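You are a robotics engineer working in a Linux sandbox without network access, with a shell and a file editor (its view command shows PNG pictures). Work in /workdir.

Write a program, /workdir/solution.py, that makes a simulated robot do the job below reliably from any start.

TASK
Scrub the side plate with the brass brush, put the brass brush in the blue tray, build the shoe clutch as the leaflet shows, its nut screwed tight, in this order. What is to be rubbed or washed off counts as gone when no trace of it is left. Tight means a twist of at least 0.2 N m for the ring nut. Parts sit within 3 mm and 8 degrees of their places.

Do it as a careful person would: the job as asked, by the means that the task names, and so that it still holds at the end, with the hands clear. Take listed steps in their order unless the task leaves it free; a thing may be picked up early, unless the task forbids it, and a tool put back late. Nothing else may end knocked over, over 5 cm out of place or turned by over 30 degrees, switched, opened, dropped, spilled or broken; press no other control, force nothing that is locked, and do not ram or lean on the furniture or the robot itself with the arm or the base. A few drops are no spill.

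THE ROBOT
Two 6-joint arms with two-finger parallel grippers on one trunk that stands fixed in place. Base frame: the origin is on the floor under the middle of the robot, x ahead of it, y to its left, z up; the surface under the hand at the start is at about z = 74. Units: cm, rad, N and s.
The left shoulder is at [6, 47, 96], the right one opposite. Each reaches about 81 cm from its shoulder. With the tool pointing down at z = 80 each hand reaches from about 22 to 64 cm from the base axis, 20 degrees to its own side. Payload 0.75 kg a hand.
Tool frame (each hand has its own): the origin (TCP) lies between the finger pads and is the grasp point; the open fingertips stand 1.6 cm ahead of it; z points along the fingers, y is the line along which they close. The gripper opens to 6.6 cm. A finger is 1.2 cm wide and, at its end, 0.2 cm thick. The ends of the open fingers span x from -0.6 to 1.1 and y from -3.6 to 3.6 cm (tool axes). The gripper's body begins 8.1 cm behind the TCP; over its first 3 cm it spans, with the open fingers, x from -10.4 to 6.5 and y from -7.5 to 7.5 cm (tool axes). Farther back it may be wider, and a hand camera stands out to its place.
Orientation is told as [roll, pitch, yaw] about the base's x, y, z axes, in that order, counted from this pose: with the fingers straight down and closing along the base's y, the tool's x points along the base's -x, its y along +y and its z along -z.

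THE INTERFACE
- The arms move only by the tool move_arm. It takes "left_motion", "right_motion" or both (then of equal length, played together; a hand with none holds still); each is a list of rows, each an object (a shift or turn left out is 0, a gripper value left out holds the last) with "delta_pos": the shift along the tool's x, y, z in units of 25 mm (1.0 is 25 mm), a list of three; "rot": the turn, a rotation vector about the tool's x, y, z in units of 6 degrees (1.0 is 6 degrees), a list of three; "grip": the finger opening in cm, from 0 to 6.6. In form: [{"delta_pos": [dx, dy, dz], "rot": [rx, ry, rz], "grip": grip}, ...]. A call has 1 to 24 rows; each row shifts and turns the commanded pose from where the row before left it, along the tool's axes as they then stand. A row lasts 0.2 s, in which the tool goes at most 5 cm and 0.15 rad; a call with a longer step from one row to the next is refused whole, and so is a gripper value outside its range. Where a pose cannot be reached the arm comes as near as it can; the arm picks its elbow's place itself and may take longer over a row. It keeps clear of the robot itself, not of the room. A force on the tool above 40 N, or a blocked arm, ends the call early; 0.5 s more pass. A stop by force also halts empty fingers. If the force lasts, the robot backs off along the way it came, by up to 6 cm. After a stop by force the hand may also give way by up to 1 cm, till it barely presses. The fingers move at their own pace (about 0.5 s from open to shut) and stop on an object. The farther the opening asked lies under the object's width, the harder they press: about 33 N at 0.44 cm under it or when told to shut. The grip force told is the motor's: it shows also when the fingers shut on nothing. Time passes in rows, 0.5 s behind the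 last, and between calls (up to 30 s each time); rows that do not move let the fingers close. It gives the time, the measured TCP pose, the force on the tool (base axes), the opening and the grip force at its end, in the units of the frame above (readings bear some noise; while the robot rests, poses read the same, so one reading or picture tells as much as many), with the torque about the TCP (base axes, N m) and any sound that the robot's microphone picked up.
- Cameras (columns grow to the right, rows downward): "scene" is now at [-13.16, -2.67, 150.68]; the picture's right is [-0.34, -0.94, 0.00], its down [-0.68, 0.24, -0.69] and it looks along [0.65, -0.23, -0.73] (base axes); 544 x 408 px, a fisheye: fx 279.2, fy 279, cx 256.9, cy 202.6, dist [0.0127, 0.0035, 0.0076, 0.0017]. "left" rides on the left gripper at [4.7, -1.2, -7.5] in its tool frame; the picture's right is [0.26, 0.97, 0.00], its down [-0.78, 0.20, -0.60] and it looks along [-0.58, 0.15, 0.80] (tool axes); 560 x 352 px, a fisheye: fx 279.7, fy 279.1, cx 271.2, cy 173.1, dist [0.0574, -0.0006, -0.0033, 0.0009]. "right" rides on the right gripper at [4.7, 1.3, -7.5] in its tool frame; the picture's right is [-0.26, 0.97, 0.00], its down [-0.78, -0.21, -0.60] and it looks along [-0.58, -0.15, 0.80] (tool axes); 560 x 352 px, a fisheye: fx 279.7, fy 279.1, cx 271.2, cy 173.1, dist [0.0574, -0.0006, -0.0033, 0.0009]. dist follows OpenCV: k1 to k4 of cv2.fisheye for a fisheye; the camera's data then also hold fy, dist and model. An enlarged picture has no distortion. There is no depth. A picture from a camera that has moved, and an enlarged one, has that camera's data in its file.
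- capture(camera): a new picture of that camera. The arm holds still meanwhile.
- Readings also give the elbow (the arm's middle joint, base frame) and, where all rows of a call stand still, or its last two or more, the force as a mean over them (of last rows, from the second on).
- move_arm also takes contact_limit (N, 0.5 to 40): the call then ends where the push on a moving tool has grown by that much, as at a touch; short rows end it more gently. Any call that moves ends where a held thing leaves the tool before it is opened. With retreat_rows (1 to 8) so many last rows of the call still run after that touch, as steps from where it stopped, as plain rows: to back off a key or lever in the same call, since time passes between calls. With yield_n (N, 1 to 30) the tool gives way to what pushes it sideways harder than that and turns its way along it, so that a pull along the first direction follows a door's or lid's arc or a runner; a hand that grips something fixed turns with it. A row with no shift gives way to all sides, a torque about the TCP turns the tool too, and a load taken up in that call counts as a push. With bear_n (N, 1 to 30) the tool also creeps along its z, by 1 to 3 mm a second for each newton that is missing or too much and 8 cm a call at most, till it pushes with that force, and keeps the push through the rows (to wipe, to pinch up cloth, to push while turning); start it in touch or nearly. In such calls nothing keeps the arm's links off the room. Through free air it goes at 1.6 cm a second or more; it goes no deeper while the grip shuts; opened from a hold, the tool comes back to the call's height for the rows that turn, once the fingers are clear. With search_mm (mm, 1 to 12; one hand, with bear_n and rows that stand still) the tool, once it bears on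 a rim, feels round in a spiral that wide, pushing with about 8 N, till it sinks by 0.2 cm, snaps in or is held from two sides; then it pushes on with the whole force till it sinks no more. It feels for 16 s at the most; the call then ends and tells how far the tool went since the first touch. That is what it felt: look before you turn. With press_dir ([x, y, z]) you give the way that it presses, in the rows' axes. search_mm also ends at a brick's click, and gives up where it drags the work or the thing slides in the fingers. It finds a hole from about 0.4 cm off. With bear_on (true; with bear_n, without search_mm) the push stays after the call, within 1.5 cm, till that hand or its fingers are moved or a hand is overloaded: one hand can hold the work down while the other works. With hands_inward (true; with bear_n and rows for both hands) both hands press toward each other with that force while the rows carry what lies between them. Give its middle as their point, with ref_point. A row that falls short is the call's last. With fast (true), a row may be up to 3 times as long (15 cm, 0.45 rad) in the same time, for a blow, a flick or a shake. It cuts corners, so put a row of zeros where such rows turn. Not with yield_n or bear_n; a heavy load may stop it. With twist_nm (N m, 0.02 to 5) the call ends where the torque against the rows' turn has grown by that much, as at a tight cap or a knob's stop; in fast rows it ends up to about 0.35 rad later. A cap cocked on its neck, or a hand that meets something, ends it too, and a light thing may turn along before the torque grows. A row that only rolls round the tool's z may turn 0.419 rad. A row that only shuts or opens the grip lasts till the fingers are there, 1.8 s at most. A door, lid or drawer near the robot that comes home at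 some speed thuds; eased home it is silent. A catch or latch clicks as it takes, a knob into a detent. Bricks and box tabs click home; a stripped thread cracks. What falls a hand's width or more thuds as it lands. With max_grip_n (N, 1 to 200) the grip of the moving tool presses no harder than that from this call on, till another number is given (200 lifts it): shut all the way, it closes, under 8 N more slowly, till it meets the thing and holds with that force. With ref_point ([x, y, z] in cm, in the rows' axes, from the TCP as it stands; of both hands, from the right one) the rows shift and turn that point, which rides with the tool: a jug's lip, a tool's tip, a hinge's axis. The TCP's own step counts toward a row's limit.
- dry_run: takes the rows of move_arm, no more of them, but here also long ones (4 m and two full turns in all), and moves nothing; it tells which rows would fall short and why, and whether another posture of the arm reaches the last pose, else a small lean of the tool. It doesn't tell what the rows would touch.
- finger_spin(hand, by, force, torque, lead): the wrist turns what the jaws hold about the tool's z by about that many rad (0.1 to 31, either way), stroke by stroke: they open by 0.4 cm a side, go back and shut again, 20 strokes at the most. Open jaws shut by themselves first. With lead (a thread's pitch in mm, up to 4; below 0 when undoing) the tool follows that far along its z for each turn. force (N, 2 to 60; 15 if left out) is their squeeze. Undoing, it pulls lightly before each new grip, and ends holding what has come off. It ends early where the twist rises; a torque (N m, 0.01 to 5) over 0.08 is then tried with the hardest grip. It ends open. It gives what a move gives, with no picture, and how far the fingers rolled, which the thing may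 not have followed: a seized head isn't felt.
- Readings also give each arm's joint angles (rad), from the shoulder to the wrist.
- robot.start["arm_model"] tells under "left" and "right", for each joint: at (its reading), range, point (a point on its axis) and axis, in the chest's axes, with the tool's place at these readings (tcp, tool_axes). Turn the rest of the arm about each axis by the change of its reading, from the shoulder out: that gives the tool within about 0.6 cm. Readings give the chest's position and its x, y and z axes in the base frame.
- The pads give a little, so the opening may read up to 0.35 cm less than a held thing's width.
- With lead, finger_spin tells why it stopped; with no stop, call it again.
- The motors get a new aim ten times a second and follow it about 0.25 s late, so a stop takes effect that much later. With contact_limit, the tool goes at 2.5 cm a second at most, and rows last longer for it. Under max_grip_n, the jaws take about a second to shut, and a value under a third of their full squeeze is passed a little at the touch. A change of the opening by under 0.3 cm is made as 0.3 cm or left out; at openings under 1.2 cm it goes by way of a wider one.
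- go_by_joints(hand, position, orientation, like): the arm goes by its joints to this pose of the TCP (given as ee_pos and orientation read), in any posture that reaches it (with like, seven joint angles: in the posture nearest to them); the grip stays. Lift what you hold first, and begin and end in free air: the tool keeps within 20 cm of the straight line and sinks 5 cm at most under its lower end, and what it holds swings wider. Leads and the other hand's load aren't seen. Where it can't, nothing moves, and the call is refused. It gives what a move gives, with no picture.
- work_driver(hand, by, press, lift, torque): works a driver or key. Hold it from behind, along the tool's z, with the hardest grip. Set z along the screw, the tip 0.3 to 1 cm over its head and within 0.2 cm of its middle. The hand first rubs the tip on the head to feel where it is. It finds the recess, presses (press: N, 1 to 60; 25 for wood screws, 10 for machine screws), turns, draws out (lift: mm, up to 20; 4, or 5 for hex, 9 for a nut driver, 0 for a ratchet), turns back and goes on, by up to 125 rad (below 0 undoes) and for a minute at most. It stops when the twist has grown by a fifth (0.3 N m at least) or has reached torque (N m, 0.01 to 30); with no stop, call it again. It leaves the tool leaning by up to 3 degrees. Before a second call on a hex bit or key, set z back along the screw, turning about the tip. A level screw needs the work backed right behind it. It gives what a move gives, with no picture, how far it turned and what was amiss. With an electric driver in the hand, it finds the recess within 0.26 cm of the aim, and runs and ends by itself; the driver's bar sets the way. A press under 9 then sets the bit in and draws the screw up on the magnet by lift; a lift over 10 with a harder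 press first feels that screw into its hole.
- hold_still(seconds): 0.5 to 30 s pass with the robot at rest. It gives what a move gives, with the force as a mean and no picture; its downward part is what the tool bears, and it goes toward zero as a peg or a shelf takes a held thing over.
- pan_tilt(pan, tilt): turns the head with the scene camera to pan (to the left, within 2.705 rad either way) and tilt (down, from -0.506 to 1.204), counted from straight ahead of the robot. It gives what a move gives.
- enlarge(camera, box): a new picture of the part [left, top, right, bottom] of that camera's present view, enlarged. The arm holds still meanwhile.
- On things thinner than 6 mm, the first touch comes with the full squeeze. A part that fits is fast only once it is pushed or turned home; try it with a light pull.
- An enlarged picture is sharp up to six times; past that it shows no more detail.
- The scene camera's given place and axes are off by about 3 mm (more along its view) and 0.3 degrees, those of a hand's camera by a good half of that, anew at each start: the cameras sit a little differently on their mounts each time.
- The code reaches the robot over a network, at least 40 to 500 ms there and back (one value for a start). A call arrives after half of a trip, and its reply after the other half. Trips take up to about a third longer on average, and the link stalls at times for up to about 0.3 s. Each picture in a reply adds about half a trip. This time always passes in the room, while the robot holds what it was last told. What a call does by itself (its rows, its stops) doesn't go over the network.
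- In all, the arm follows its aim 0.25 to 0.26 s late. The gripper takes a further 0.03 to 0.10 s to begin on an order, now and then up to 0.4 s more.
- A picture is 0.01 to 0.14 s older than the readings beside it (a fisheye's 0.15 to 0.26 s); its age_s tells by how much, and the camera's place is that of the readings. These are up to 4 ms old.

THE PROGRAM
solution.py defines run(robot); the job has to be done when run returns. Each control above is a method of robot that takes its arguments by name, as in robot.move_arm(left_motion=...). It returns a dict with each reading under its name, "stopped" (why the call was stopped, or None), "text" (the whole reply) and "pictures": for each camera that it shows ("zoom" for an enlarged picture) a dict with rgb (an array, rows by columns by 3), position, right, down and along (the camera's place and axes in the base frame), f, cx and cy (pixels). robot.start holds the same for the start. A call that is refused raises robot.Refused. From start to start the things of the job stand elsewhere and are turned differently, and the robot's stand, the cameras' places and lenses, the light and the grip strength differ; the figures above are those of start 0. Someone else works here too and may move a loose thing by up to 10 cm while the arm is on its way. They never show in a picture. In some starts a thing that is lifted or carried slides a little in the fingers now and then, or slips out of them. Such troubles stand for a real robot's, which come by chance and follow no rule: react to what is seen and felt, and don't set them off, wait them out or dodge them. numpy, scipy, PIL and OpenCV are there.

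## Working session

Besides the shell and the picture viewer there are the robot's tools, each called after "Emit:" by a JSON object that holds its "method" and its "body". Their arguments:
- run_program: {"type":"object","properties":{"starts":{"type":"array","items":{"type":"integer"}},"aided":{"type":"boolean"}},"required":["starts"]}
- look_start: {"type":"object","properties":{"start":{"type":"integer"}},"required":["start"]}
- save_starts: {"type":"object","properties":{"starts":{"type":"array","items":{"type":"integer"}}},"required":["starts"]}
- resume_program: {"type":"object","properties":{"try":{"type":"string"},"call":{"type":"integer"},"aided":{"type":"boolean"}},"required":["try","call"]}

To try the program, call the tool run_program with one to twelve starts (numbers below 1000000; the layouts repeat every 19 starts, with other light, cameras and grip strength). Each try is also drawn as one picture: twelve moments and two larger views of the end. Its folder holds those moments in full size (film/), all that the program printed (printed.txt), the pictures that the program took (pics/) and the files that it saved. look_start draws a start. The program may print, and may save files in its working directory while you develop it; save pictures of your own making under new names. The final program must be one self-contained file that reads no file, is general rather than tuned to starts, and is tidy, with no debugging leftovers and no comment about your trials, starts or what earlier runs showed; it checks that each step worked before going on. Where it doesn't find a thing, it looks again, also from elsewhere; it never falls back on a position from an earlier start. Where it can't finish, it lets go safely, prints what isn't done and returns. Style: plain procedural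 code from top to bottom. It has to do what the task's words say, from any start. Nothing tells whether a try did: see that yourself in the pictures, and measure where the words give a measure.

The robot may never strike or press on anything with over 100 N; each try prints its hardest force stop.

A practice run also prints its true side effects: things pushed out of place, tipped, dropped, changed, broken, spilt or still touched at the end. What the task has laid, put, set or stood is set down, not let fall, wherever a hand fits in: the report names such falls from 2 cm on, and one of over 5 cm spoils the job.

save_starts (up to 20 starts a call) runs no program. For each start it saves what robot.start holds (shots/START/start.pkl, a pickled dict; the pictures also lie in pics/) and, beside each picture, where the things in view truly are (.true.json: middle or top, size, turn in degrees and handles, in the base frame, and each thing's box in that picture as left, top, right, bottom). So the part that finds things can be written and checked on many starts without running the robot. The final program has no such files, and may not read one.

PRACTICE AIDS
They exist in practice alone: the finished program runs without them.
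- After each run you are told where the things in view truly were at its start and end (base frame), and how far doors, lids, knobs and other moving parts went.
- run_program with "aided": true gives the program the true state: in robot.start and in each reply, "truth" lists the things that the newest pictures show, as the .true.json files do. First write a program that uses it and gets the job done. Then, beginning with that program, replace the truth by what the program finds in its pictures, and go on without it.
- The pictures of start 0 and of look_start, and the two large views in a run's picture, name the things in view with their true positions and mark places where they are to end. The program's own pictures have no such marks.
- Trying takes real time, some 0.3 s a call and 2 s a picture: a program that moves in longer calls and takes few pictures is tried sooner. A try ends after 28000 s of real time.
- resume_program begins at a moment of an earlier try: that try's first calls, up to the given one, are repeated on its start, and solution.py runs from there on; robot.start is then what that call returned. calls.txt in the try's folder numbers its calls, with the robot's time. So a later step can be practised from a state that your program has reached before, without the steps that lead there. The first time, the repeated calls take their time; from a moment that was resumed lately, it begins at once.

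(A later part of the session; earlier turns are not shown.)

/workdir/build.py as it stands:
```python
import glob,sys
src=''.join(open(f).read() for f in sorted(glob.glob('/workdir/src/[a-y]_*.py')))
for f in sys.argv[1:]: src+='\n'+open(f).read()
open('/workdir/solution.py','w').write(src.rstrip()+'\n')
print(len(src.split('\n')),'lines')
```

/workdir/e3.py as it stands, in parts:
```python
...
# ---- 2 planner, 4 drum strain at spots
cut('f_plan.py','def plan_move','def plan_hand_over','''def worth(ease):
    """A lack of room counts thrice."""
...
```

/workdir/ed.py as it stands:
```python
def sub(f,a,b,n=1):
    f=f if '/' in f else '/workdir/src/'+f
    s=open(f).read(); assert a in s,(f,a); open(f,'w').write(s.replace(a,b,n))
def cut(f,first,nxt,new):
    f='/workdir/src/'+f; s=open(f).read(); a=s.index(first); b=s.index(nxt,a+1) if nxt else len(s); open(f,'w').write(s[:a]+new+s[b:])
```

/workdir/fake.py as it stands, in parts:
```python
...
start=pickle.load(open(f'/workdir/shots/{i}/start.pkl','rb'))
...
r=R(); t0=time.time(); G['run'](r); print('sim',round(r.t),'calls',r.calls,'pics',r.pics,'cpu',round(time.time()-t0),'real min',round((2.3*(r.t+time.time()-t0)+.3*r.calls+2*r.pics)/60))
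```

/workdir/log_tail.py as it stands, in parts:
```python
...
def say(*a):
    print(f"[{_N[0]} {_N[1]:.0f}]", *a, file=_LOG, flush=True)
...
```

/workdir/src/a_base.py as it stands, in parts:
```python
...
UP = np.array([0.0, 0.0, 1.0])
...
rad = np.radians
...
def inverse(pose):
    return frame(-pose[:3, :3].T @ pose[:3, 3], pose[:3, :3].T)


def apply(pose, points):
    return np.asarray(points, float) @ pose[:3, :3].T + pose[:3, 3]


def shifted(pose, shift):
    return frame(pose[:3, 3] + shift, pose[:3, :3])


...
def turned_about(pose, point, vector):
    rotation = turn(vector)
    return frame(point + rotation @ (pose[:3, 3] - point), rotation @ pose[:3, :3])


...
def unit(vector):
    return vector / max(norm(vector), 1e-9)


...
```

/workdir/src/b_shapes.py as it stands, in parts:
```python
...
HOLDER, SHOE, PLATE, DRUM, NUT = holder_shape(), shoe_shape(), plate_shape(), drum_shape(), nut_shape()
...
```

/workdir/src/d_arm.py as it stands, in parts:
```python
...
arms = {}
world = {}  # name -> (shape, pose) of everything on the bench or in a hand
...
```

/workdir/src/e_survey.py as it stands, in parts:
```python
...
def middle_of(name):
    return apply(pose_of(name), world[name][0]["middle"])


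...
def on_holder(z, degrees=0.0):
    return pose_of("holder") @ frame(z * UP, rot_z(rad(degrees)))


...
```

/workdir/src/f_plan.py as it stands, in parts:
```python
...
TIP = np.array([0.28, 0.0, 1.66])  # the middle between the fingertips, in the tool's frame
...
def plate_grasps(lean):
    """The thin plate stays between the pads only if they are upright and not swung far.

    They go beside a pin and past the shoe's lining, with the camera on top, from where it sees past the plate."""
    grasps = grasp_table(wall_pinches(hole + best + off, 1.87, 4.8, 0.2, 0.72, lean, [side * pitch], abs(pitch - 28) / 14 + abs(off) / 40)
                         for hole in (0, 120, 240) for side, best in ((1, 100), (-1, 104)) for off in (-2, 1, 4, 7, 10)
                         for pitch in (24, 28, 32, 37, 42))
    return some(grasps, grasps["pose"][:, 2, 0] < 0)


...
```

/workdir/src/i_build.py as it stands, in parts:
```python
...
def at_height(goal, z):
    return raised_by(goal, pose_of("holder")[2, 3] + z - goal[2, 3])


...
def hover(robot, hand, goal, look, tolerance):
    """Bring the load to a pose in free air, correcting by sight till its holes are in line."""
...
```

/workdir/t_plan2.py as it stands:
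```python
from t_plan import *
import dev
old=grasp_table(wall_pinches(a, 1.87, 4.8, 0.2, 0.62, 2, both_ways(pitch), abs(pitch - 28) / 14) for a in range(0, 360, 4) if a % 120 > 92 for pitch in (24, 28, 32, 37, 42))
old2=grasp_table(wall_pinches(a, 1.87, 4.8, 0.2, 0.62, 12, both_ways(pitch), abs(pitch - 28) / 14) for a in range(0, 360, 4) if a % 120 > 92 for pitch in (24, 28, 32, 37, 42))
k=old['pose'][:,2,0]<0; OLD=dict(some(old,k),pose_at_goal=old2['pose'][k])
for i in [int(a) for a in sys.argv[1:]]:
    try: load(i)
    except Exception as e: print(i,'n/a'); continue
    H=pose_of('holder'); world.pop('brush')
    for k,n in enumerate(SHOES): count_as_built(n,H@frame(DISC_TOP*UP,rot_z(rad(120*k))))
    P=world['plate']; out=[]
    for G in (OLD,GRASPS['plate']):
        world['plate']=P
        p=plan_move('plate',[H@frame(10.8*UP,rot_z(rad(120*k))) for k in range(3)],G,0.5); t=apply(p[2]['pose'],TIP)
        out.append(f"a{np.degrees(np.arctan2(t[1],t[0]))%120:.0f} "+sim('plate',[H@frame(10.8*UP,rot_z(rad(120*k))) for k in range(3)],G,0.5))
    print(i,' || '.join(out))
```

```bash
cd /workdir && python3 - <<'EOF'
from ed import *
sub('f_plan.py','for off in (-2, 1, 4, 7, 10)','for off in range(-2, 14, 3)')
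EOF
python3 t_plan2.py 6 7 9; python3 build.py log_tail.py && cat > /tmp/hook.txt <<'EOF'
_fp=fit_plate
_n=[0]
def fit_plate(robot):
    if not _n[0]:
        _n[0]=1; world["plate"]=(PLATE,turned_about(on_holder(5.35,4),middle_of("holder")+1.3*UP,[0.1,0.03,0]))
    _fp(robot)
EOF
python3 fake.py 9 "$(cat /tmp/hook.txt)"; grep -n -A22 "rub_plate_home" /tmp/fake9/log.txt | cut -c1-170 | grep -v "fit \|hand . off" | head -40
```

```text
6 a0 plate: r 0.77 p28>28 || a118 plate: r 0.34 p28>28
7 a0 plate: r 1.28 p28>28 || a97 plate: r 0.98 p28>28
9 a0 plate: r 1.36 p28>28 || a112 plate: r 1.00 p28>28
2334 lines
Not sure: the nut is down on the drum, but the twist was not felt to grow enough.
The job is done.
sim 878 calls 505 pics 180 cpu 28 real min 43
527:[265 434] rub_plate_home
528-[265 434] reach_for right plate
529-[266 438]   ! move_arm None 
530-[266 438]   move r 13 to [ 53.49 -10.27  86.8 ] by [ 25.67  33.86 -11.63] err [ 0.06  0.33 -0.74] dq 4* 20* -10* 5* -8* -5* F [0 0 0] w6.60 e1.00 s4 tz0.00 g0.0 
532-[268 439]   ! move_arm None 
533-[268 439]   move r 1 to [53.84 -9.22 84.78] by [ 0.29  0.72 -1.28] err [ 0.03 -0.06 -0.03] dq -0 0 0 -5* -0 5* F [0 0 0] w6.60 e0.97 s5 tz0.00 g0.0 
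535-[270 440]   ! move_arm None 
536-[270 440]   move r 2 to [54.18 -8.22 82.85] by [ 0.31  1.06 -1.9 ] err [-0.03  0.06  0.03] dq 0 0 0 5* -0 0 F [0 0 0] w6.60 e0.93 s6 tz0.00 g0.0 
538-[272 442]   ! move_arm None 
539-[272 442]   move r 2 to [54.18 -8.22 82.1 ] by [ 0.03 -0.06 -0.78] err [-0.27 -0.1  -0.33] dq -0 0 10* 5 -0 -5* F [0 0 0] w6.60 e0.94 s6 tz0.00 g0.0 
540-[273 443]   ! move_arm None 
541-[273 443]   move r 1 to [54.18 -8.22 81.7 ] by [ 0.27  0.1  -0.07] err [ 0. -0. -0.] dq -0 -0 0* 0* -0 -0 F [0 0 0] w6.60 e0.93 s6 tz0.00 g0.0 
542-[274 444]   ! move_arm None 
543-[274 444]   move r 1 to [54.18 -8.22 81.3 ] by [ 0.   0.  -0.4] err [-0.28 -0.11 -0.32] dq -0 -0 10* 5* -0 -5 F [0 0 0] w6.60 e0.94 s6 tz0.00 g0.0 
544-[275 450]   ! move_arm None 
545-[276 456]   ! move_arm None 
546-[277 461]   ! move_arm None 
547-[277 461]   move r 72 to [54.15 -8.21 80.57] by [ 0.25  0.11 -0.4 ] err [-0.01 -0.01  0.85] dq -0 -20* 10 0* -0 0* F [0 0 0] w6.60 e0.98 s6 tz0.00 g0.0 
548-[277 461] let_go right 0
549-[278 462]   ! move_arm None 
```

```bash
cd /workdir && cat > tail_sab.py <<'EOF'
_slip_over = slip_over; _SAB = [False]
def slip_over(robot, hand, goal, top, depth, look, tolerance=0.07):
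    if arms[hand]["holds"] == "plate" and _SAB[0]:
        _SAB[0] = False; r = np.random.default_rng(int(robot.start["left_ee_pos"][1] * 100) % 1000)
        out = unit((apply(goal @ inverse(arms[hand]["in_hand"]), TIP) - goal[:3, 3]) * [1, 1, 0]); a, d = r.choice([-1, 1]) * r.uniform(6, 16), r.uniform(0, 0.5)
        say("SABOTAGE", a, d)
        return hover(robot, hand, at_height(shifted(turned_about(goal, goal[:3, 3], rad(a) * UP), d * out), top + 0.3), look, 0.3)
    return _slip_over(robot, hand, goal, top, depth, look, tolerance)
def before(robot): _SAB[0] = int(round(robot.start["left_ee_pos"][0] * 100)) % 2 == 0
EOF
python3 build.py log_tail.py tail_sab.py && python3 fake.py 1 && python3 fake.py 2; grep -c SABOTAGE /tmp/fake1/log.txt /tmp/fake2/log.txt
```

```text
2344 lines
Not sure: the nut is down on the drum, but the twist was not felt to grow enough.
The job is done.
sim 810 calls 478 pics 176 cpu 25 real min 40
Not sure: the nut is down on the drum, but the twist was not felt to grow enough.
The job is done.
sim 835 calls 495 pics 182 cpu 29 real min 42
/tmp/fake1/log.txt:0
/tmp/fake2/log.txt:0
```

Emit:
{"method": "run_program", "body": {"starts": [77,78,79,81,82,83,85,87,90,92,93,94], "aided": true}}

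```text
start 77: the program ran to its end; ended at 1109 s after 625 calls; force stops 1, the hardest at 40 N; side effects: none; picture: runs/017_start77/film.png
truly, at the start (base frame, cm): brass brush middle [37.3, 1.4, 76.9], turned -26.0 degrees; side plate middle [38.0, 12.6, 76.7], turned -90.0 degrees; tin top [53.1, 20.2, 75.6], turned -90.0 degrees; clutch shoe middle [57.2, -15.9, 75.9], turned 37.0 degrees; clutch shoe middle [39.7, -9.6, 75.9], turned 172.0 degrees; clutch shoe middle [30.6, -28.3, 75.5], turned -50.0 degrees; clutch drum middle [43.3, -29.9, 77.3], turned 163.0 degrees; ring nut middle [52.3, 8.1, 75.8], turned 89.0 degrees; shoe clutch board middle [47.8, -2.0, 75.4], turned -90.0 degrees; drive plate on its holder middle [53.3, -2.0, 80.1], turned -90.0 degrees; shoe clutch leaflet middle [78.1, -10.8, 87.3], turned -88.0 degrees; blue tray middle [53.1, 20.2, 76.1], turned -90.0 degrees
truly, at the end (base frame, cm): brass brush middle [53.4, 19.8, 76.7], turned 180.0 degrees; side plate middle [53.3, -2.1, 80.1], turned 120.0 degrees; tin top [53.2, 20.1, 75.6], turned -90.0 degrees; clutch shoe middle [53.7, -5.1, 79.2], turned -120.0 degrees; clutch shoe middle [55.8, -0.2, 79.2], turned 0.0 degrees; clutch drum middle [53.3, -2.0, 81.0], turned -107.0 degrees; ring nut middle [53.4, -2.1, 84.0], turned 91.0 degrees; blue tray middle [53.2, 20.1, 76.1], turned -90.0 degrees
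Trouble: the plate lies 0.8 cm beside and 0.8 cm above its seat
Trouble: the fingers do not get around the plate
The job is done.

start 78: the program ran to its end; ended at 1042 s after 614 calls; force stops 0; side effects: none; picture: runs/017_start78/film.png
truly, at the start (base frame, cm): brass brush middle [29.9, -2.7, 75.5], turned -60.0 degrees; side plate middle [38.0, 17.6, 76.7], turned -90.0 degrees; tin top [53.1, 25.2, 75.6], turned -90.0 degrees; clutch shoe middle [47.5, -10.6, 75.9], turned -38.0 degrees; clutch shoe middle [43.3, -22.2, 75.9], turned -164.0 degrees; clutch shoe middle [35.0, -16.0, 75.9], turned -38.0 degrees; clutch drum middle [57.5, -16.2, 77.6], turned -90.0 degrees; ring nut middle [57.4, 13.5, 75.8], turned -22.0 degrees; shoe clutch board middle [47.8, 3.0, 75.4], turned -90.0 degrees; drive plate on its holder middle [53.3, 3.0, 80.1], turned -90.0 degrees; blue tray middle [53.1, 25.2, 76.1], turned -90.0 degrees
truly, at the end (base frame, cm): brass brush middle [54.0, 25.1, 76.7], turned 180.0 degrees; side plate middle [53.6, 3.2, 80.1], turned -120.0 degrees; tin top [53.2, 25.2, 75.6], turned -90.0 degrees; clutch shoe middle [56.0, 4.9, 79.2], turned -1.0 degrees; clutch shoe middle [50.8, 4.3, 79.2], turned 119.0 degrees; clutch drum middle [53.6, 3.1, 81.0], turned -90.0 degrees; ring nut middle [53.6, 3.1, 84.0], turned -9.0 degrees; blue tray middle [53.2, 25.2, 76.1], turned -90.0 degrees
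Trouble: the shoe 1 is not where it was seen
Trouble: the shoe 1 has slipped out of the right hand
Trouble: the shoe 1 has slipped out of the right hand
Trouble: the plate lies 1.1 cm beside and 0.8 cm above its seat
Trouble: the plate lies 1.7 cm beside and 0.8 cm above its seat
The job is done.

start 79: the program ran to its end; ended at 985 s after 721 calls; force stops 1, the hardest at 40 N; side effects: none; picture: runs/017_start79/film.png
truly, at the start (base frame, cm): brass brush middle [37.3, 6.0, 76.8], turned -90.0 degrees; side plate middle [38.0, 22.6, 76.7], turned -90.0 degrees; tin top [53.1, 30.2, 75.6], turned -90.0 degrees; clutch shoe middle [47.6, -5.6, 75.9], turned -38.0 degrees; clutch shoe middle [39.7, -19.2, 75.7], turned 131.0 degrees; clutch shoe middle [31.0, -14.1, 75.7], turned 91.0 degrees; clutch drum middle [56.6, -17.8, 77.6], turned 160.0 degrees; ring nut middle [59.7, -2.2, 75.8], turned -174.0 degrees; shoe clutch board middle [47.8, 8.0, 75.4], turned -90.0 degrees; blue tray middle [53.1, 30.2, 76.1], turned -90.0 degrees; drive plate on its holder middle [53.3, 8.0, 80.1], turned -90.0 degrees
truly, at the end (base frame, cm): brass brush middle [53.1, 30.0, 76.7], turned -1.0 degrees; side plate middle [38.0, 22.6, 76.7], turned -90.0 degrees; tin top [53.2, 30.1, 75.6], turned -90.0 degrees; clutch shoe middle [48.1, 11.4, 79.2], turned 120.0 degrees; clutch shoe middle [38.5, 5.6, 75.9], turned 164.0 degrees; clutch shoe middle [51.3, 7.3, 79.2], turned -119.0 degrees; clutch drum middle [56.6, -17.8, 77.6], turned 160.0 degrees; ring nut middle [59.7, -2.3, 75.8], turned -174.0 degrees; blue tray middle [53.2, 30.1, 76.1], turned -90.0 degrees
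Trouble: the shoe 1 has slipped out of the right hand
Trouble: the shoe 1 is not where it was seen
Trouble: no hand can take the shoe 1 where it is to go
Trouble: no hand can take the shoe 1 where it is to go
Trouble: no hand can take the shoe 1 where it is to go
Trouble: no hand can take the shoe 1 where it is to go
Trouble: no hand can take the shoe 1 where it is to go
Trouble: the shoe 1 is not where it was seen
Trouble: the shoe 1 is not where it was seen
Trouble: the shoe 1 is not where it was seen
Trouble: the fingers do not get around the shoe 1
Trouble: the shoe 1 does not go on
Trouble: the shoe 1 does not go on
Trouble: the shoe 1 does not go on
Trouble: the shoe 1 does not go on
Trouble: the shoe 1 does not go on its second pin
Not done: fitting the parts, screwing the nut tight.

start 81: the program ran to its end; ended at 1401 s after 853 calls; force stops 2, the hardest at 40 N; side effects: none; picture: runs/017_start81/film.png
truly, at the start (base frame, cm): brass brush middle [32.3, -4.0, 76.8], turned -90.0 degrees; side plate middle [33.0, 12.6, 76.7], turned -90.0 degrees; tin top [48.1, 20.2, 75.6], turned -90.0 degrees; clutch shoe middle [40.2, -14.5, 75.9], turned 57.0 degrees; clutch shoe middle [41.2, -24.4, 75.9], turned -17.0 degrees; clutch shoe middle [29.0, -29.0, 75.7], turned -60.0 degrees; clutch drum middle [52.5, -21.2, 77.6], turned -90.0 degrees; ring nut middle [55.4, 11.2, 75.8], turned -91.0 degrees; shoe clutch board middle [42.8, -2.0, 75.4], turned -90.0 degrees; drive plate on its holder middle [48.3, -2.0, 80.1], turned -90.0 degrees; blue tray middle [48.1, 20.2, 76.1], turned -90.0 degrees
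truly, at the end (base frame, cm): brass brush middle [45.2, 16.3, 76.7], turned 178.0 degrees; side plate middle [44.2, -8.3, 80.1], turned -137.0 degrees; tin top [46.1, 16.5, 75.6], turned -93.0 degrees; clutch shoe middle [41.9, -6.5, 79.2], turned 104.0 degrees; clutch shoe middle [43.8, -11.3, 79.2], turned -136.0 degrees; clutch shoe middle [47.0, -7.3, 79.2], turned -16.0 degrees; clutch drum middle [44.2, -8.4, 81.0], turned -159.0 degrees; ring nut middle [44.2, -8.4, 84.0], turned -116.0 degrees; blue tray middle [46.1, 16.5, 76.1], turned -93.0 degrees; orange washing basket middle [66.2, 38.1, 78.2], turned -93.0 degrees
Trouble: the plate does not lie as it did
Trouble: the shoe 3 is not where it was seen
Trouble: the fingers shut to 3.6 cm on the plate
Trouble: the plate lies 1.0 cm beside and 0.3 cm above its seat
Trouble: the plate lies 1.0 cm beside and 0.6 cm above its seat
Trouble: the plate lies 0.9 cm beside and 0.3 cm above its seat
Trouble: the fingers miss the nut
Not sure: the nut is down on the drum, but the twist was not felt to grow enough.
The job is done.

start 82: the program ran to its end; ended at 929 s after 599 calls; force stops 0; side effects: none; picture: runs/017_start82/film.png
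truly, at the start (base frame, cm): brass brush middle [39.8, -6.2, 76.8], turned -131.0 degrees; side plate middle [43.0, 7.6, 76.7], turned -90.0 degrees; tin top [58.1, 15.2, 75.6], turned -90.0 degrees; clutch shoe middle [49.4, -19.2, 75.9], turned 164.0 degrees; clutch shoe middle [51.0, -31.4, 75.9], turned 90.0 degrees; clutch shoe middle [40.0, -26.0, 75.9], turned -38.0 degrees; clutch drum middle [61.0, -27.9, 77.6], turned -178.0 degrees; ring nut middle [62.7, 4.3, 75.8], turned -176.0 degrees; shoe clutch board middle [52.8, -7.0, 75.4], turned -90.0 degrees; drive plate on its holder middle [58.3, -7.0, 80.1], turned -90.0 degrees; blue tray middle [58.1, 15.2, 76.1], turned -90.0 degrees
truly, at the end (base frame, cm): brass brush middle [59.1, 14.7, 76.7], turned 180.0 degrees; side plate middle [58.5, -7.0, 80.1], turned -120.0 degrees; tin top [58.2, 15.2, 75.6], turned -90.0 degrees; clutch shoe middle [55.6, -5.8, 79.2], turned 120.0 degrees; clutch shoe middle [58.8, -10.0, 79.2], turned -121.0 degrees; clutch shoe middle [60.8, -5.2, 79.2], turned 0.0 degrees; clutch drum middle [58.4, -7.0, 81.0], turned -164.0 degrees; ring nut middle [58.4, -7.0, 84.0], turned 77.0 degrees
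The job is done.

start 83: the program ran to its end; ended at 969 s after 658 calls; force stops 1, the hardest at 40 N; side effects: none; picture: runs/017_start83/film.png
truly, at the start (base frame, cm): brass brush middle [37.3, -9.0, 76.8], turned -90.0 degrees; side plate middle [38.0, 7.6, 76.7], turned -90.0 degrees; tin top [53.1, 15.2, 75.6], turned -90.0 degrees; clutch shoe middle [45.0, -19.7, 75.9], turned -114.0 degrees; clutch shoe middle [32.1, -13.7, 75.9], turned -14.0 degrees; clutch shoe middle [30.8, -23.2, 75.7], turned 33.0 degrees; clutch drum middle [48.6, -32.5, 77.6], turned 87.0 degrees; ring nut middle [52.2, 7.2, 75.8], turned -73.0 degrees; blue tray middle [53.1, 15.2, 76.1], turned -90.0 degrees; shoe clutch board middle [47.8, -7.0, 75.4], turned -90.0 degrees; drive plate on its holder middle [53.3, -7.0, 80.1], turned -90.0 degrees
truly, at the end (base frame, cm): brass brush middle [53.2, 15.2, 76.7], turned 180.0 degrees; side plate middle [53.1, -6.5, 80.1], turned -119.0 degrees; tin top [52.6, 15.5, 75.6], turned -90.0 degrees; clutch shoe middle [53.5, -9.6, 79.2], turned -120.0 degrees; clutch shoe middle [50.3, -5.4, 79.2], turned 120.0 degrees; clutch shoe middle [55.5, -4.7, 79.2], turned 0.0 degrees; clutch drum middle [53.1, -6.5, 81.0], turned 154.0 degrees; ring nut middle [53.1, -6.5, 84.0], turned -167.0 degrees
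Trouble: the shoe 3 lies 0.6 cm beside and 1.5 cm above its seat
The job is done.

start 85: the program ran to its end; ended at 638 s after 472 calls; force stops 0; side effects: none; picture: runs/017_start85/film.png
truly, at the start (base frame, cm): brass brush middle [62.8, -8.7, 76.3], turned -88.0 degrees; side plate middle [38.0, 7.6, 76.7], turned -90.0 degrees; tin top [54.5, 15.9, 75.6], turned -88.0 degrees; clutch shoe middle [36.1, -21.2, 75.9], turned 62.0 degrees; clutch shoe middle [37.3, -8.0, 75.9], turned 45.0 degrees; clutch shoe middle [33.4, -30.3, 75.9], turned 39.0 degrees; clutch drum middle [49.7, -22.2, 77.6], turned 13.0 degrees; ring nut middle [49.0, 3.4, 75.8], turned 26.0 degrees; shoe clutch board middle [47.8, -7.0, 75.4], turned -90.0 degrees; drive plate on its holder middle [53.3, -7.0, 80.1], turned -90.0 degrees; blue tray middle [54.5, 15.9, 76.1], turned -88.0 degrees
truly, at the end (base frame, cm): brass brush middle [54.7, 15.9, 76.7], turned -177.0 degrees; side plate middle [38.2, 7.7, 76.7], turned -89.0 degrees; tin top [54.7, 16.0, 75.6], turned -87.0 degrees; clutch shoe middle [50.1, -4.7, 79.2], turned 87.0 degrees; clutch shoe middle [54.0, -9.8, 79.2], turned -120.0 degrees; clutch shoe middle [50.5, -5.2, 80.7], turned 106.0 degrees; clutch drum middle [49.9, -22.1, 77.6], turned 13.0 degrees; ring nut middle [49.2, 3.5, 75.8], turned 26.0 degrees; blue tray middle [54.7, 16.0, 76.1], turned -87.0 degrees
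Trouble: the fingers do not get around the shoe 3
Trouble: the shoe 1 is not where it was seen
Trouble: the shoe 2 is not where it was seen
Trouble: no hand can take the shoe 1 where it is to go
Trouble: no hand can take the shoe 1 where it is to go
Trouble: no hand can take the shoe 2 where it is to go
Trouble: no hand can take the shoe 2 where it is to go
Trouble: no hand can take the shoe 2 where it is to go
Trouble: no hand can take the shoe 1 where it is to go
Trouble: no hand can take the shoe 1 where it is to go
Trouble: no hand can take the shoe 2 where it is to go
Trouble: no hand can take the shoe 1 where it is to go
Trouble: no hand can take the shoe 2 where it is to go
Trouble: no hand can take the shoe 1 where it is to go
Trouble: no hand can take the shoe 2 where it is to go
Trouble: no hand can take the shoe 1 where it is to go
Not sure: the side plate may still show a trace of rust.
Not done: fitting the parts, screwing the nut tight.

start 87: the program ran to its end; ended at 786 s after 531 calls; force stops 0; side effects: none; picture: runs/017_start87/film.png
truly, at the start (base frame, cm): brass brush middle [35.9, 2.5, 76.0], turned 19.0 degrees; side plate middle [38.0, 12.6, 76.7], turned -90.0 degrees; tin top [53.1, 20.2, 75.6], turned -90.0 degrees; clutch shoe middle [47.5, -15.6, 75.9], turned -38.0 degrees; clutch shoe middle [40.7, -25.4, 75.9], turned 54.0 degrees; clutch shoe middle [30.9, -21.8, 75.7], turned 15.0 degrees; clutch drum middle [55.1, -29.7, 77.3], turned 35.0 degrees; ring nut middle [54.4, 8.3, 75.8], turned 149.0 degrees; blue tray middle [53.1, 20.2, 76.1], turned -90.0 degrees; shoe clutch board middle [47.8, -2.0, 75.4], turned -90.0 degrees; drive plate on its holder middle [53.3, -2.0, 80.1], turned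 -90.0 degrees
truly, at the end (base frame, cm): brass brush middle [53.4, 20.2, 76.7], turned -178.0 degrees; side plate middle [53.4, -2.0, 80.1], turned -120.0 degrees; tin top [53.5, 20.1, 75.6], turned -89.0 degrees; clutch shoe middle [53.8, -5.1, 79.2], turned -120.0 degrees; clutch shoe middle [50.6, -0.9, 79.2], turned 119.0 degrees; clutch shoe middle [55.8, -0.1, 79.2], turned 0.0 degrees; clutch drum middle [53.4, -2.0, 81.0], turned 102.0 degrees; ring nut middle [53.4, -2.0, 84.0], turned 125.0 degrees; blue tray middle [53.5, 20.1, 76.1], turned -89.0 degrees
Trouble: the shoe 3 is not where it was seen
The job is done.

start 90: the program ran to its end; ended at 819 s after 530 calls; force stops 0; side effects: none; picture: runs/017_start90/film.png
truly, at the start (base frame, cm): brass brush middle [36.6, -9.5, 76.3], turned -53.0 degrees; side plate middle [38.0, 12.6, 76.7], turned -90.0 degrees; tin top [53.1, 20.2, 75.6], turned -90.0 degrees; clutch shoe middle [47.5, -15.6, 75.9], turned -38.0 degrees; clutch shoe middle [41.0, -28.8, 75.7], turned 81.0 degrees; clutch shoe middle [32.1, -22.4, 75.9], turned -78.0 degrees; clutch drum middle [57.5, -21.2, 77.6], turned -90.0 degrees; ring nut middle [30.4, 13.5, 75.4], turned -90.0 degrees; shoe clutch board middle [47.8, -2.0, 75.4], turned -90.0 degrees; blue tray middle [53.1, 20.2, 76.1], turned -90.0 degrees; drive plate on its holder middle [53.3, -2.0, 80.1], turned -90.0 degrees
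truly, at the end (base frame, cm): brass brush middle [53.5, 20.2, 76.7], turned -180.0 degrees; side plate middle [53.3, -2.1, 80.1], turned 0.0 degrees; tin top [53.3, 20.2, 75.6], turned -90.0 degrees; clutch shoe middle [53.7, -5.1, 79.2], turned -120.0 degrees; clutch shoe middle [55.7, -0.3, 79.2], turned 0.0 degrees; clutch shoe middle [50.5, -0.9, 79.2], turned 119.0 degrees; clutch drum middle [53.3, -2.1, 81.0], turned -135.0 degrees; ring nut middle [53.4, -2.1, 84.0], turned 33.0 degrees; blue tray middle [53.3, 20.2, 76.1], turned -90.0 degrees
The job is done.

start 92: the program ran to its end; ended at 1147 s after 668 calls; force stops 0; side effects: none; picture: runs/017_start92/film.png
truly, at the start (base frame, cm): brass brush middle [37.3, 1.0, 76.8], turned -90.0 degrees; side plate middle [38.0, 17.6, 76.7], turned -90.0 degrees; tin top [53.1, 25.2, 75.6], turned -90.0 degrees; clutch shoe middle [46.4, -19.6, 75.9], turned 25.0 degrees; clutch shoe middle [31.0, 3.7, 75.6], turned -19.0 degrees; clutch shoe middle [38.0, -17.8, 75.9], turned -158.0 degrees; clutch drum middle [57.5, -16.2, 77.6], turned -90.0 degrees; ring nut middle [58.7, 15.9, 75.8], turned -139.0 degrees; blue tray middle [53.1, 25.2, 76.1], turned -90.0 degrees; shoe clutch board middle [47.8, 3.0, 75.4], turned -90.0 degrees; drive plate on its holder middle [53.3, 3.0, 80.1], turned -90.0 degrees
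truly, at the end (base frame, cm): brass brush middle [53.8, 24.8, 76.7], turned 179.0 degrees; side plate middle [53.5, 3.5, 80.7], turned -129.0 degrees; tin top [53.2, 25.2, 75.6], turned -90.0 degrees; clutch shoe middle [55.8, 4.9, 79.2], turned -1.0 degrees; clutch shoe middle [50.6, 4.2, 79.2], turned 120.0 degrees; clutch shoe middle [53.7, -0.1, 79.2], turned -120.0 degrees; clutch drum middle [57.5, -16.2, 77.6], turned -90.0 degrees; ring nut middle [58.7, 15.9, 75.8], turned -139.0 degrees; blue tray middle [53.2, 25.2, 76.1], turned -90.0 degrees
Trouble: the shoe 2 does not go on
Trouble: the plate lies 1.0 cm beside and 0.9 cm above its seat
Trouble: the plate lies 0.7 cm beside and 0.4 cm above its seat
Trouble: the plate lies 0.8 cm beside and 0.3 cm above its seat
Trouble: the plate lies 0.7 cm beside and 0.7 cm above its seat
Trouble: the plate lies 1.2 cm beside and 0.3 cm above its seat
Trouble: the plate lies 0.9 cm beside and 0.8 cm above its seat
Trouble: the plate lies 0.8 cm beside and 0.9 cm above its seat
Trouble: the plate lies 0.9 cm beside and 0.6 cm above its seat
Trouble: the fingers do not get around the plate
Trouble: the plate lies 1.5 cm beside and 0.8 cm above its seat
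Trouble: the plate lies 1.0 cm beside and 0.7 cm above its seat
Trouble: the plate lies 1.3 cm beside and 0.4 cm above its seat
Trouble: the plate lies 1.2 cm beside and 0.6 cm above its seat
Trouble: the plate is not where it was seen
Trouble: the plate lies 0.9 cm beside and 0.8 cm above its seat
Not done: fitting the parts, screwing the nut tight.

start 93: the program ran to its end; ended at 1049 s after 717 calls; force stops 0; side effects: none; picture: runs/017_start93/film.png
truly, at the start (base frame, cm): brass brush middle [43.2, -1.4, 76.8], turned -45.0 degrees; side plate middle [43.0, 12.6, 76.7], turned -90.0 degrees; tin top [58.1, 20.2, 75.6], turned -90.0 degrees; clutch shoe middle [43.2, -14.5, 75.9], turned 149.0 degrees; clutch shoe middle [50.9, -29.2, 75.6], turned -15.0 degrees; clutch shoe middle [36.8, -25.1, 75.9], turned -146.0 degrees; clutch drum middle [62.5, -21.2, 77.6], turned -90.0 degrees; ring nut middle [51.8, 8.9, 75.8], turned -160.0 degrees; shoe clutch board middle [52.8, -2.0, 75.4], turned -90.0 degrees; drive plate on its holder middle [58.3, -2.0, 80.1], turned -90.0 degrees; blue tray middle [58.1, 20.2, 76.1], turned -90.0 degrees; shoe clutch leaflet middle [82.6, -7.0, 87.3], turned -92.0 degrees
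truly, at the end (base frame, cm): brass brush middle [59.2, 20.2, 76.7], turned 180.0 degrees; side plate middle [58.5, -1.9, 80.1], turned 0.0 degrees; tin top [58.2, 20.2, 75.6], turned -90.0 degrees; clutch shoe middle [55.7, -0.8, 79.2], turned 119.0 degrees; clutch shoe middle [58.9, -4.9, 79.2], turned -120.0 degrees; clutch shoe middle [61.0, -0.1, 79.2], turned 0.0 degrees; clutch drum middle [58.5, -1.9, 81.0], turned -6.0 degrees; ring nut middle [58.6, -1.9, 84.0], turned 113.0 degrees; blue tray middle [58.2, 20.2, 76.1], turned -90.0 degrees
Trouble: the shoe 1 is not clear to see in the right hand
Trouble: the plate lies so in the hand that its place is out of reach
Trouble: the drum is not where it was seen
The job is done.

start 94: the program ran to its end; ended at 993 s after 682 calls; force stops 0; side effects: none; picture: runs/017_start94/film.png
truly, at the start (base frame, cm): brass brush middle [37.7, -3.9, 75.9], turned -52.0 degrees; side plate middle [43.0, 17.6, 76.7], turned -90.0 degrees; tin top [58.1, 25.2, 75.6], turned -90.0 degrees; clutch shoe middle [52.0, -9.0, 75.9], turned 177.0 degrees; clutch shoe middle [49.9, -24.8, 75.4], turned 16.0 degrees; clutch shoe middle [41.7, -24.1, 75.6], turned 98.0 degrees; clutch drum middle [62.5, -16.2, 77.6], turned -90.0 degrees; ring nut middle [51.6, 16.0, 75.8], turned 109.0 degrees; shoe clutch board middle [52.8, 3.0, 75.4], turned -90.0 degrees; drive plate on its holder middle [58.3, 3.0, 80.1], turned -90.0 degrees; blue tray middle [58.1, 25.2, 76.1], turned -90.0 degrees
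truly, at the end (base frame, cm): brass brush middle [58.7, 25.0, 76.7], turned 179.0 degrees; tin top [58.0, 25.0, 75.6], turned -90.0 degrees; clutch shoe middle [60.6, 4.8, 79.2], turned 0.0 degrees; clutch drum middle [58.2, 3.0, 81.0], turned -116.0 degrees; ring nut middle [58.1, 3.0, 84.0], turned 1.0 degrees; blue tray middle [58.0, 25.0, 76.1], turned -90.0 degrees
Trouble: the shoe 3 lies so in the hand that its place is out of reach
Trouble: the fingers do not get around the plate
Trouble: the plate lies 0.7 cm beside and 0.0 cm above its seat
Not sure: the nut is down on the drum, but the twist was not felt to grow enough.
The job is done.
```

```bash
cd /workdir; grep -H SABOTAGE runs/017_*/log.txt | cut -c1-100; for s in 77 78 81 92 94; do echo == $s; grep -n "rub_plate_home\|check_seat FAILED\|-> fit_above" runs/017_start$s/log.txt | cut -c1-130 | head -24; done
```

```text
runs/017_start77/log.txt:[264 460] SABOTAGE 6.7722679321174315 0.13628487795931887
runs/017_start78/log.txt:[349 545] SABOTAGE -12.802902600776779 0.33745691977693437
runs/017_start81/log.txt:[369 562] SABOTAGE 14.41579875299554 0.11452893806923037
runs/017_start92/log.txt:[350 538] SABOTAGE -10.179894424143237 0.2361162775901915
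runs/017_start94/log.txt:[355 479] SABOTAGE -9.846264430806503 0.029164412518747296
== 77
438:[269 467] check_seat FAILED the plate lies 0.8 cm beside and 0.8 cm above its seat
449:[275 475]    -> fit_above None cpu0.8
486:[292 502]    -> fit_above None cpu0.8
786:[441 748]    -> fit_above 0.05 cpu0.2
793:[443 751]    -> fit_above 0.05 cpu0.2
800:[445 754]    -> fit_above -0.03 cpu0.2
807:[447 757]    -> fit_above 0.07 cpu0.2
814:[449 762]    -> fit_above 0.0 cpu0.1
830:[458 777]    -> fit_above 0.03 cpu0.2
838:[463 788]    -> fit_above 0.0 cpu0.1
850:[470 801]    -> fit_above 0.0 cpu0.1
858:[475 812]    -> fit_above 0.0 cpu0.1
866:[480 823]    -> fit_above 0.0 cpu0.2
874:[485 835]    -> fit_above 0.0 cpu0.2
882:[490 846]    -> fit_above 0.0 cpu0.2
890:[495 857]    -> fit_above 0.0 cpu0.2
898:[500 869]    -> fit_above 0.0 cpu0.1
906:[505 880]    -> fit_above 0.0 cpu0.2
914:[510 891]    -> fit_above 0.0 cpu0.2
922:[515 903]    -> fit_above 0.0 cpu0.2
930:[520 914]    -> fit_above 0.0 cpu0.2
938:[525 926]    -> fit_above -0.02 cpu0.2
946:[530 937]    -> fit_above 0.0 cpu0.1
954:[535 948]    -> fit_above 0.0 cpu0.1
== 78
601:[354 552] check_seat FAILED the plate lies 1.1 cm beside and 0.8 cm above its seat
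612:[360 558]    -> fit_above None cpu0.8
616:[361 558] rub_plate_home
639:[376 591] check_seat FAILED the plate lies 1.7 cm beside and 0.8 cm above its seat
640:[376 591] rub_plate_home FAILED the plate lies 1.7 cm beside and 0.8 cm above its seat
651:[382 598]    -> fit_above None cpu0.8
655:[383 598] rub_plate_home
811:[470 740]    -> fit_above 0.07 cpu0.2
818:[472 743]    -> fit_above 0.07 cpu0.2
825:[474 745]    -> fit_above 0.05 cpu0.1
832:[476 747]    -> fit_above 0.05 cpu0.2
839:[478 752]    -> fit_above 0.03 cpu0.1
851:[485 765]    -> fit_above 0.0 cpu0.1
859:[490 776]    -> fit_above 0.0 cpu0.1
867:[495 786]    -> fit_above 0.0 cpu0.1
875:[500 797]    -> fit_above 0.0 cpu0.1
883:[505 808]    -> fit_above 0.0 cpu0.1
891:[510 819]    -> fit_above 0.0 cpu0.1
899:[515 830]    -> fit_above 0.0 cpu0.1
907:[520 842]    -> fit_above 0.0 cpu0.1
915:[525 853]    -> fit_above 0.0 cpu0.2
923:[530 864]    -> fit_above 0.0 cpu0.1
931:[535 876]    -> fit_above 0.0 cpu0.1
939:[540 887]    -> fit_above 0.0 cpu0.1
== 81
620:[374 568] check_seat FAILED the plate lies 1.0 cm beside and 0.3 cm above its seat
631:[380 576]    -> fit_above 0.9 cpu0.8
635:[381 576] rub_plate_home
660:[399 611] check_seat FAILED the plate lies 1.0 cm beside and 0.6 cm above its seat
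661:[399 611] rub_plate_home FAILED the plate lies 1.0 cm beside and 0.6 cm above its seat
672:[405 618]    -> fit_above 0.05 cpu0.7
676:[406 618] rub_plate_home
696:[420 651] check_seat FAILED the plate lies 0.9 cm beside and 0.3 cm above its seat
697:[420 651] rub_plate_home FAILED the plate lies 0.9 cm beside and 0.3 cm above its seat
708:[426 658]    -> fit_above 0.05 cpu0.8
712:[427 658] rub_plate_home
893:[531 822]    -> fit_above 0.05 cpu0.2
900:[533 824]    -> fit_above 0.07 cpu0.2
907:[535 827]    -> fit_above 0.07 cpu0.2
914:[537 830]    -> fit_above 0.07 cpu0.2
921:[539 834]    -> fit_above 0.0 cpu0.1
929:[544 846]    -> fit_above 0.0 cpu0.1
937:[549 857]    -> fit_above -0.02 cpu0.1
945:[554 868]    -> fit_above 0.0 cpu0.1
953:[559 878]    -> fit_above 0.0 cpu0.1
961:[564 889]    -> fit_above 0.0 cpu0.1
969:[569 900]    -> fit_above 0.0 cpu0.1
977:[574 910]    -> fit_above 0.0 cpu0.1
985:[579 921]    -> fit_above 0.0 cpu0.1
== 92
666:[355 544] check_seat FAILED the plate lies 1.0 cm beside and 0.9 cm above its seat
677:[361 551]    -> fit_above None cpu0.8
681:[362 551] rub_plate_home
706:[379 587] check_seat FAILED the plate lies 0.7 cm beside and 0.4 cm above its seat
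707:[379 587] rub_plate_home FAILED the plate lies 0.7 cm beside and 0.4 cm above its seat
718:[385 594]    -> fit_above None cpu0.8
722:[386 594] rub_plate_home
742:[400 629] check_seat FAILED the plate lies 0.8 cm beside and 0.3 cm above its seat
743:[400 629] rub_plate_home FAILED the plate lies 0.8 cm beside and 0.3 cm above its seat
754:[406 637]    -> fit_above None cpu0.8
758:[407 637] rub_plate_home
777:[422 675] check_seat FAILED the plate lies 0.7 cm beside and 0.7 cm above its seat
778:[422 675] rub_plate_home FAILED the plate lies 0.7 cm beside and 0.7 cm above its seat
789:[428 684]    -> fit_above None cpu0.8
793:[429 684] rub_plate_home
819:[446 720] check_seat FAILED the plate lies 1.2 cm beside and 0.3 cm above its seat
820:[446 720] rub_plate_home FAILED the plate lies 1.2 cm beside and 0.3 cm above its seat
831:[452 728]    -> fit_above None cpu0.9
835:[453 728] rub_plate_home
857:[469 764] check_seat FAILED the plate lies 0.9 cm beside and 0.8 cm above its seat
858:[469 764] rub_plate_home FAILED the plate lies 0.9 cm beside and 0.8 cm above its seat
869:[475 772]    -> fit_above None cpu0.9
873:[476 772] rub_plate_home
892:[490 808] check_seat FAILED the plate lies 0.8 cm beside and 0.9 cm above its seat
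== 94
650:[360 485] check_seat FAILED the plate lies 0.7 cm beside and 0.0 cm above its seat
661:[366 492]    -> fit_above 0.75 cpu0.8
665:[367 492] rub_plate_home
844:[469 632]    -> fit_above -0.03 cpu0.2
851:[471 634]    -> fit_above 0.05 cpu0.2
858:[473 637]    -> fit_above 0.05 cpu0.2
865:[475 639]    -> fit_above 0.05 cpu0.2
872:[477 643]    -> fit_above -0.05 cpu0.2
880:[482 652]    -> fit_above 0.05 cpu0.1
888:[487 662]    -> fit_above 0.0 cpu0.1
896:[492 672]    -> fit_above 0.0 cpu0.1
904:[497 681]    -> fit_above 0.0 cpu0.1
912:[502 690]    -> fit_above 0.0 cpu0.1
920:[507 700]    -> fit_above 0.0 cpu0.1
928:[512 709]    -> fit_above -0.05 cpu0.1
936:[517 719]    -> fit_above -0.02 cpu0.1
944:[522 728]    -> fit_above -0.02 cpu0.1
952:[527 738]    -> fit_above 0.0 cpu0.1
960:[532 748]    -> fit_above 0.0 cpu0.1
968:[537 758]    -> fit_above -0.02 cpu0.1
976:[542 767]    -> fit_above 0.0 cpu0.1
984:[547 777]    -> fit_above 0.0 cpu0.1
996:[554 788]    -> fit_above 0.0 cpu0.1
1004:[559 798]    -> fit_above 0.0 cpu0.1
```

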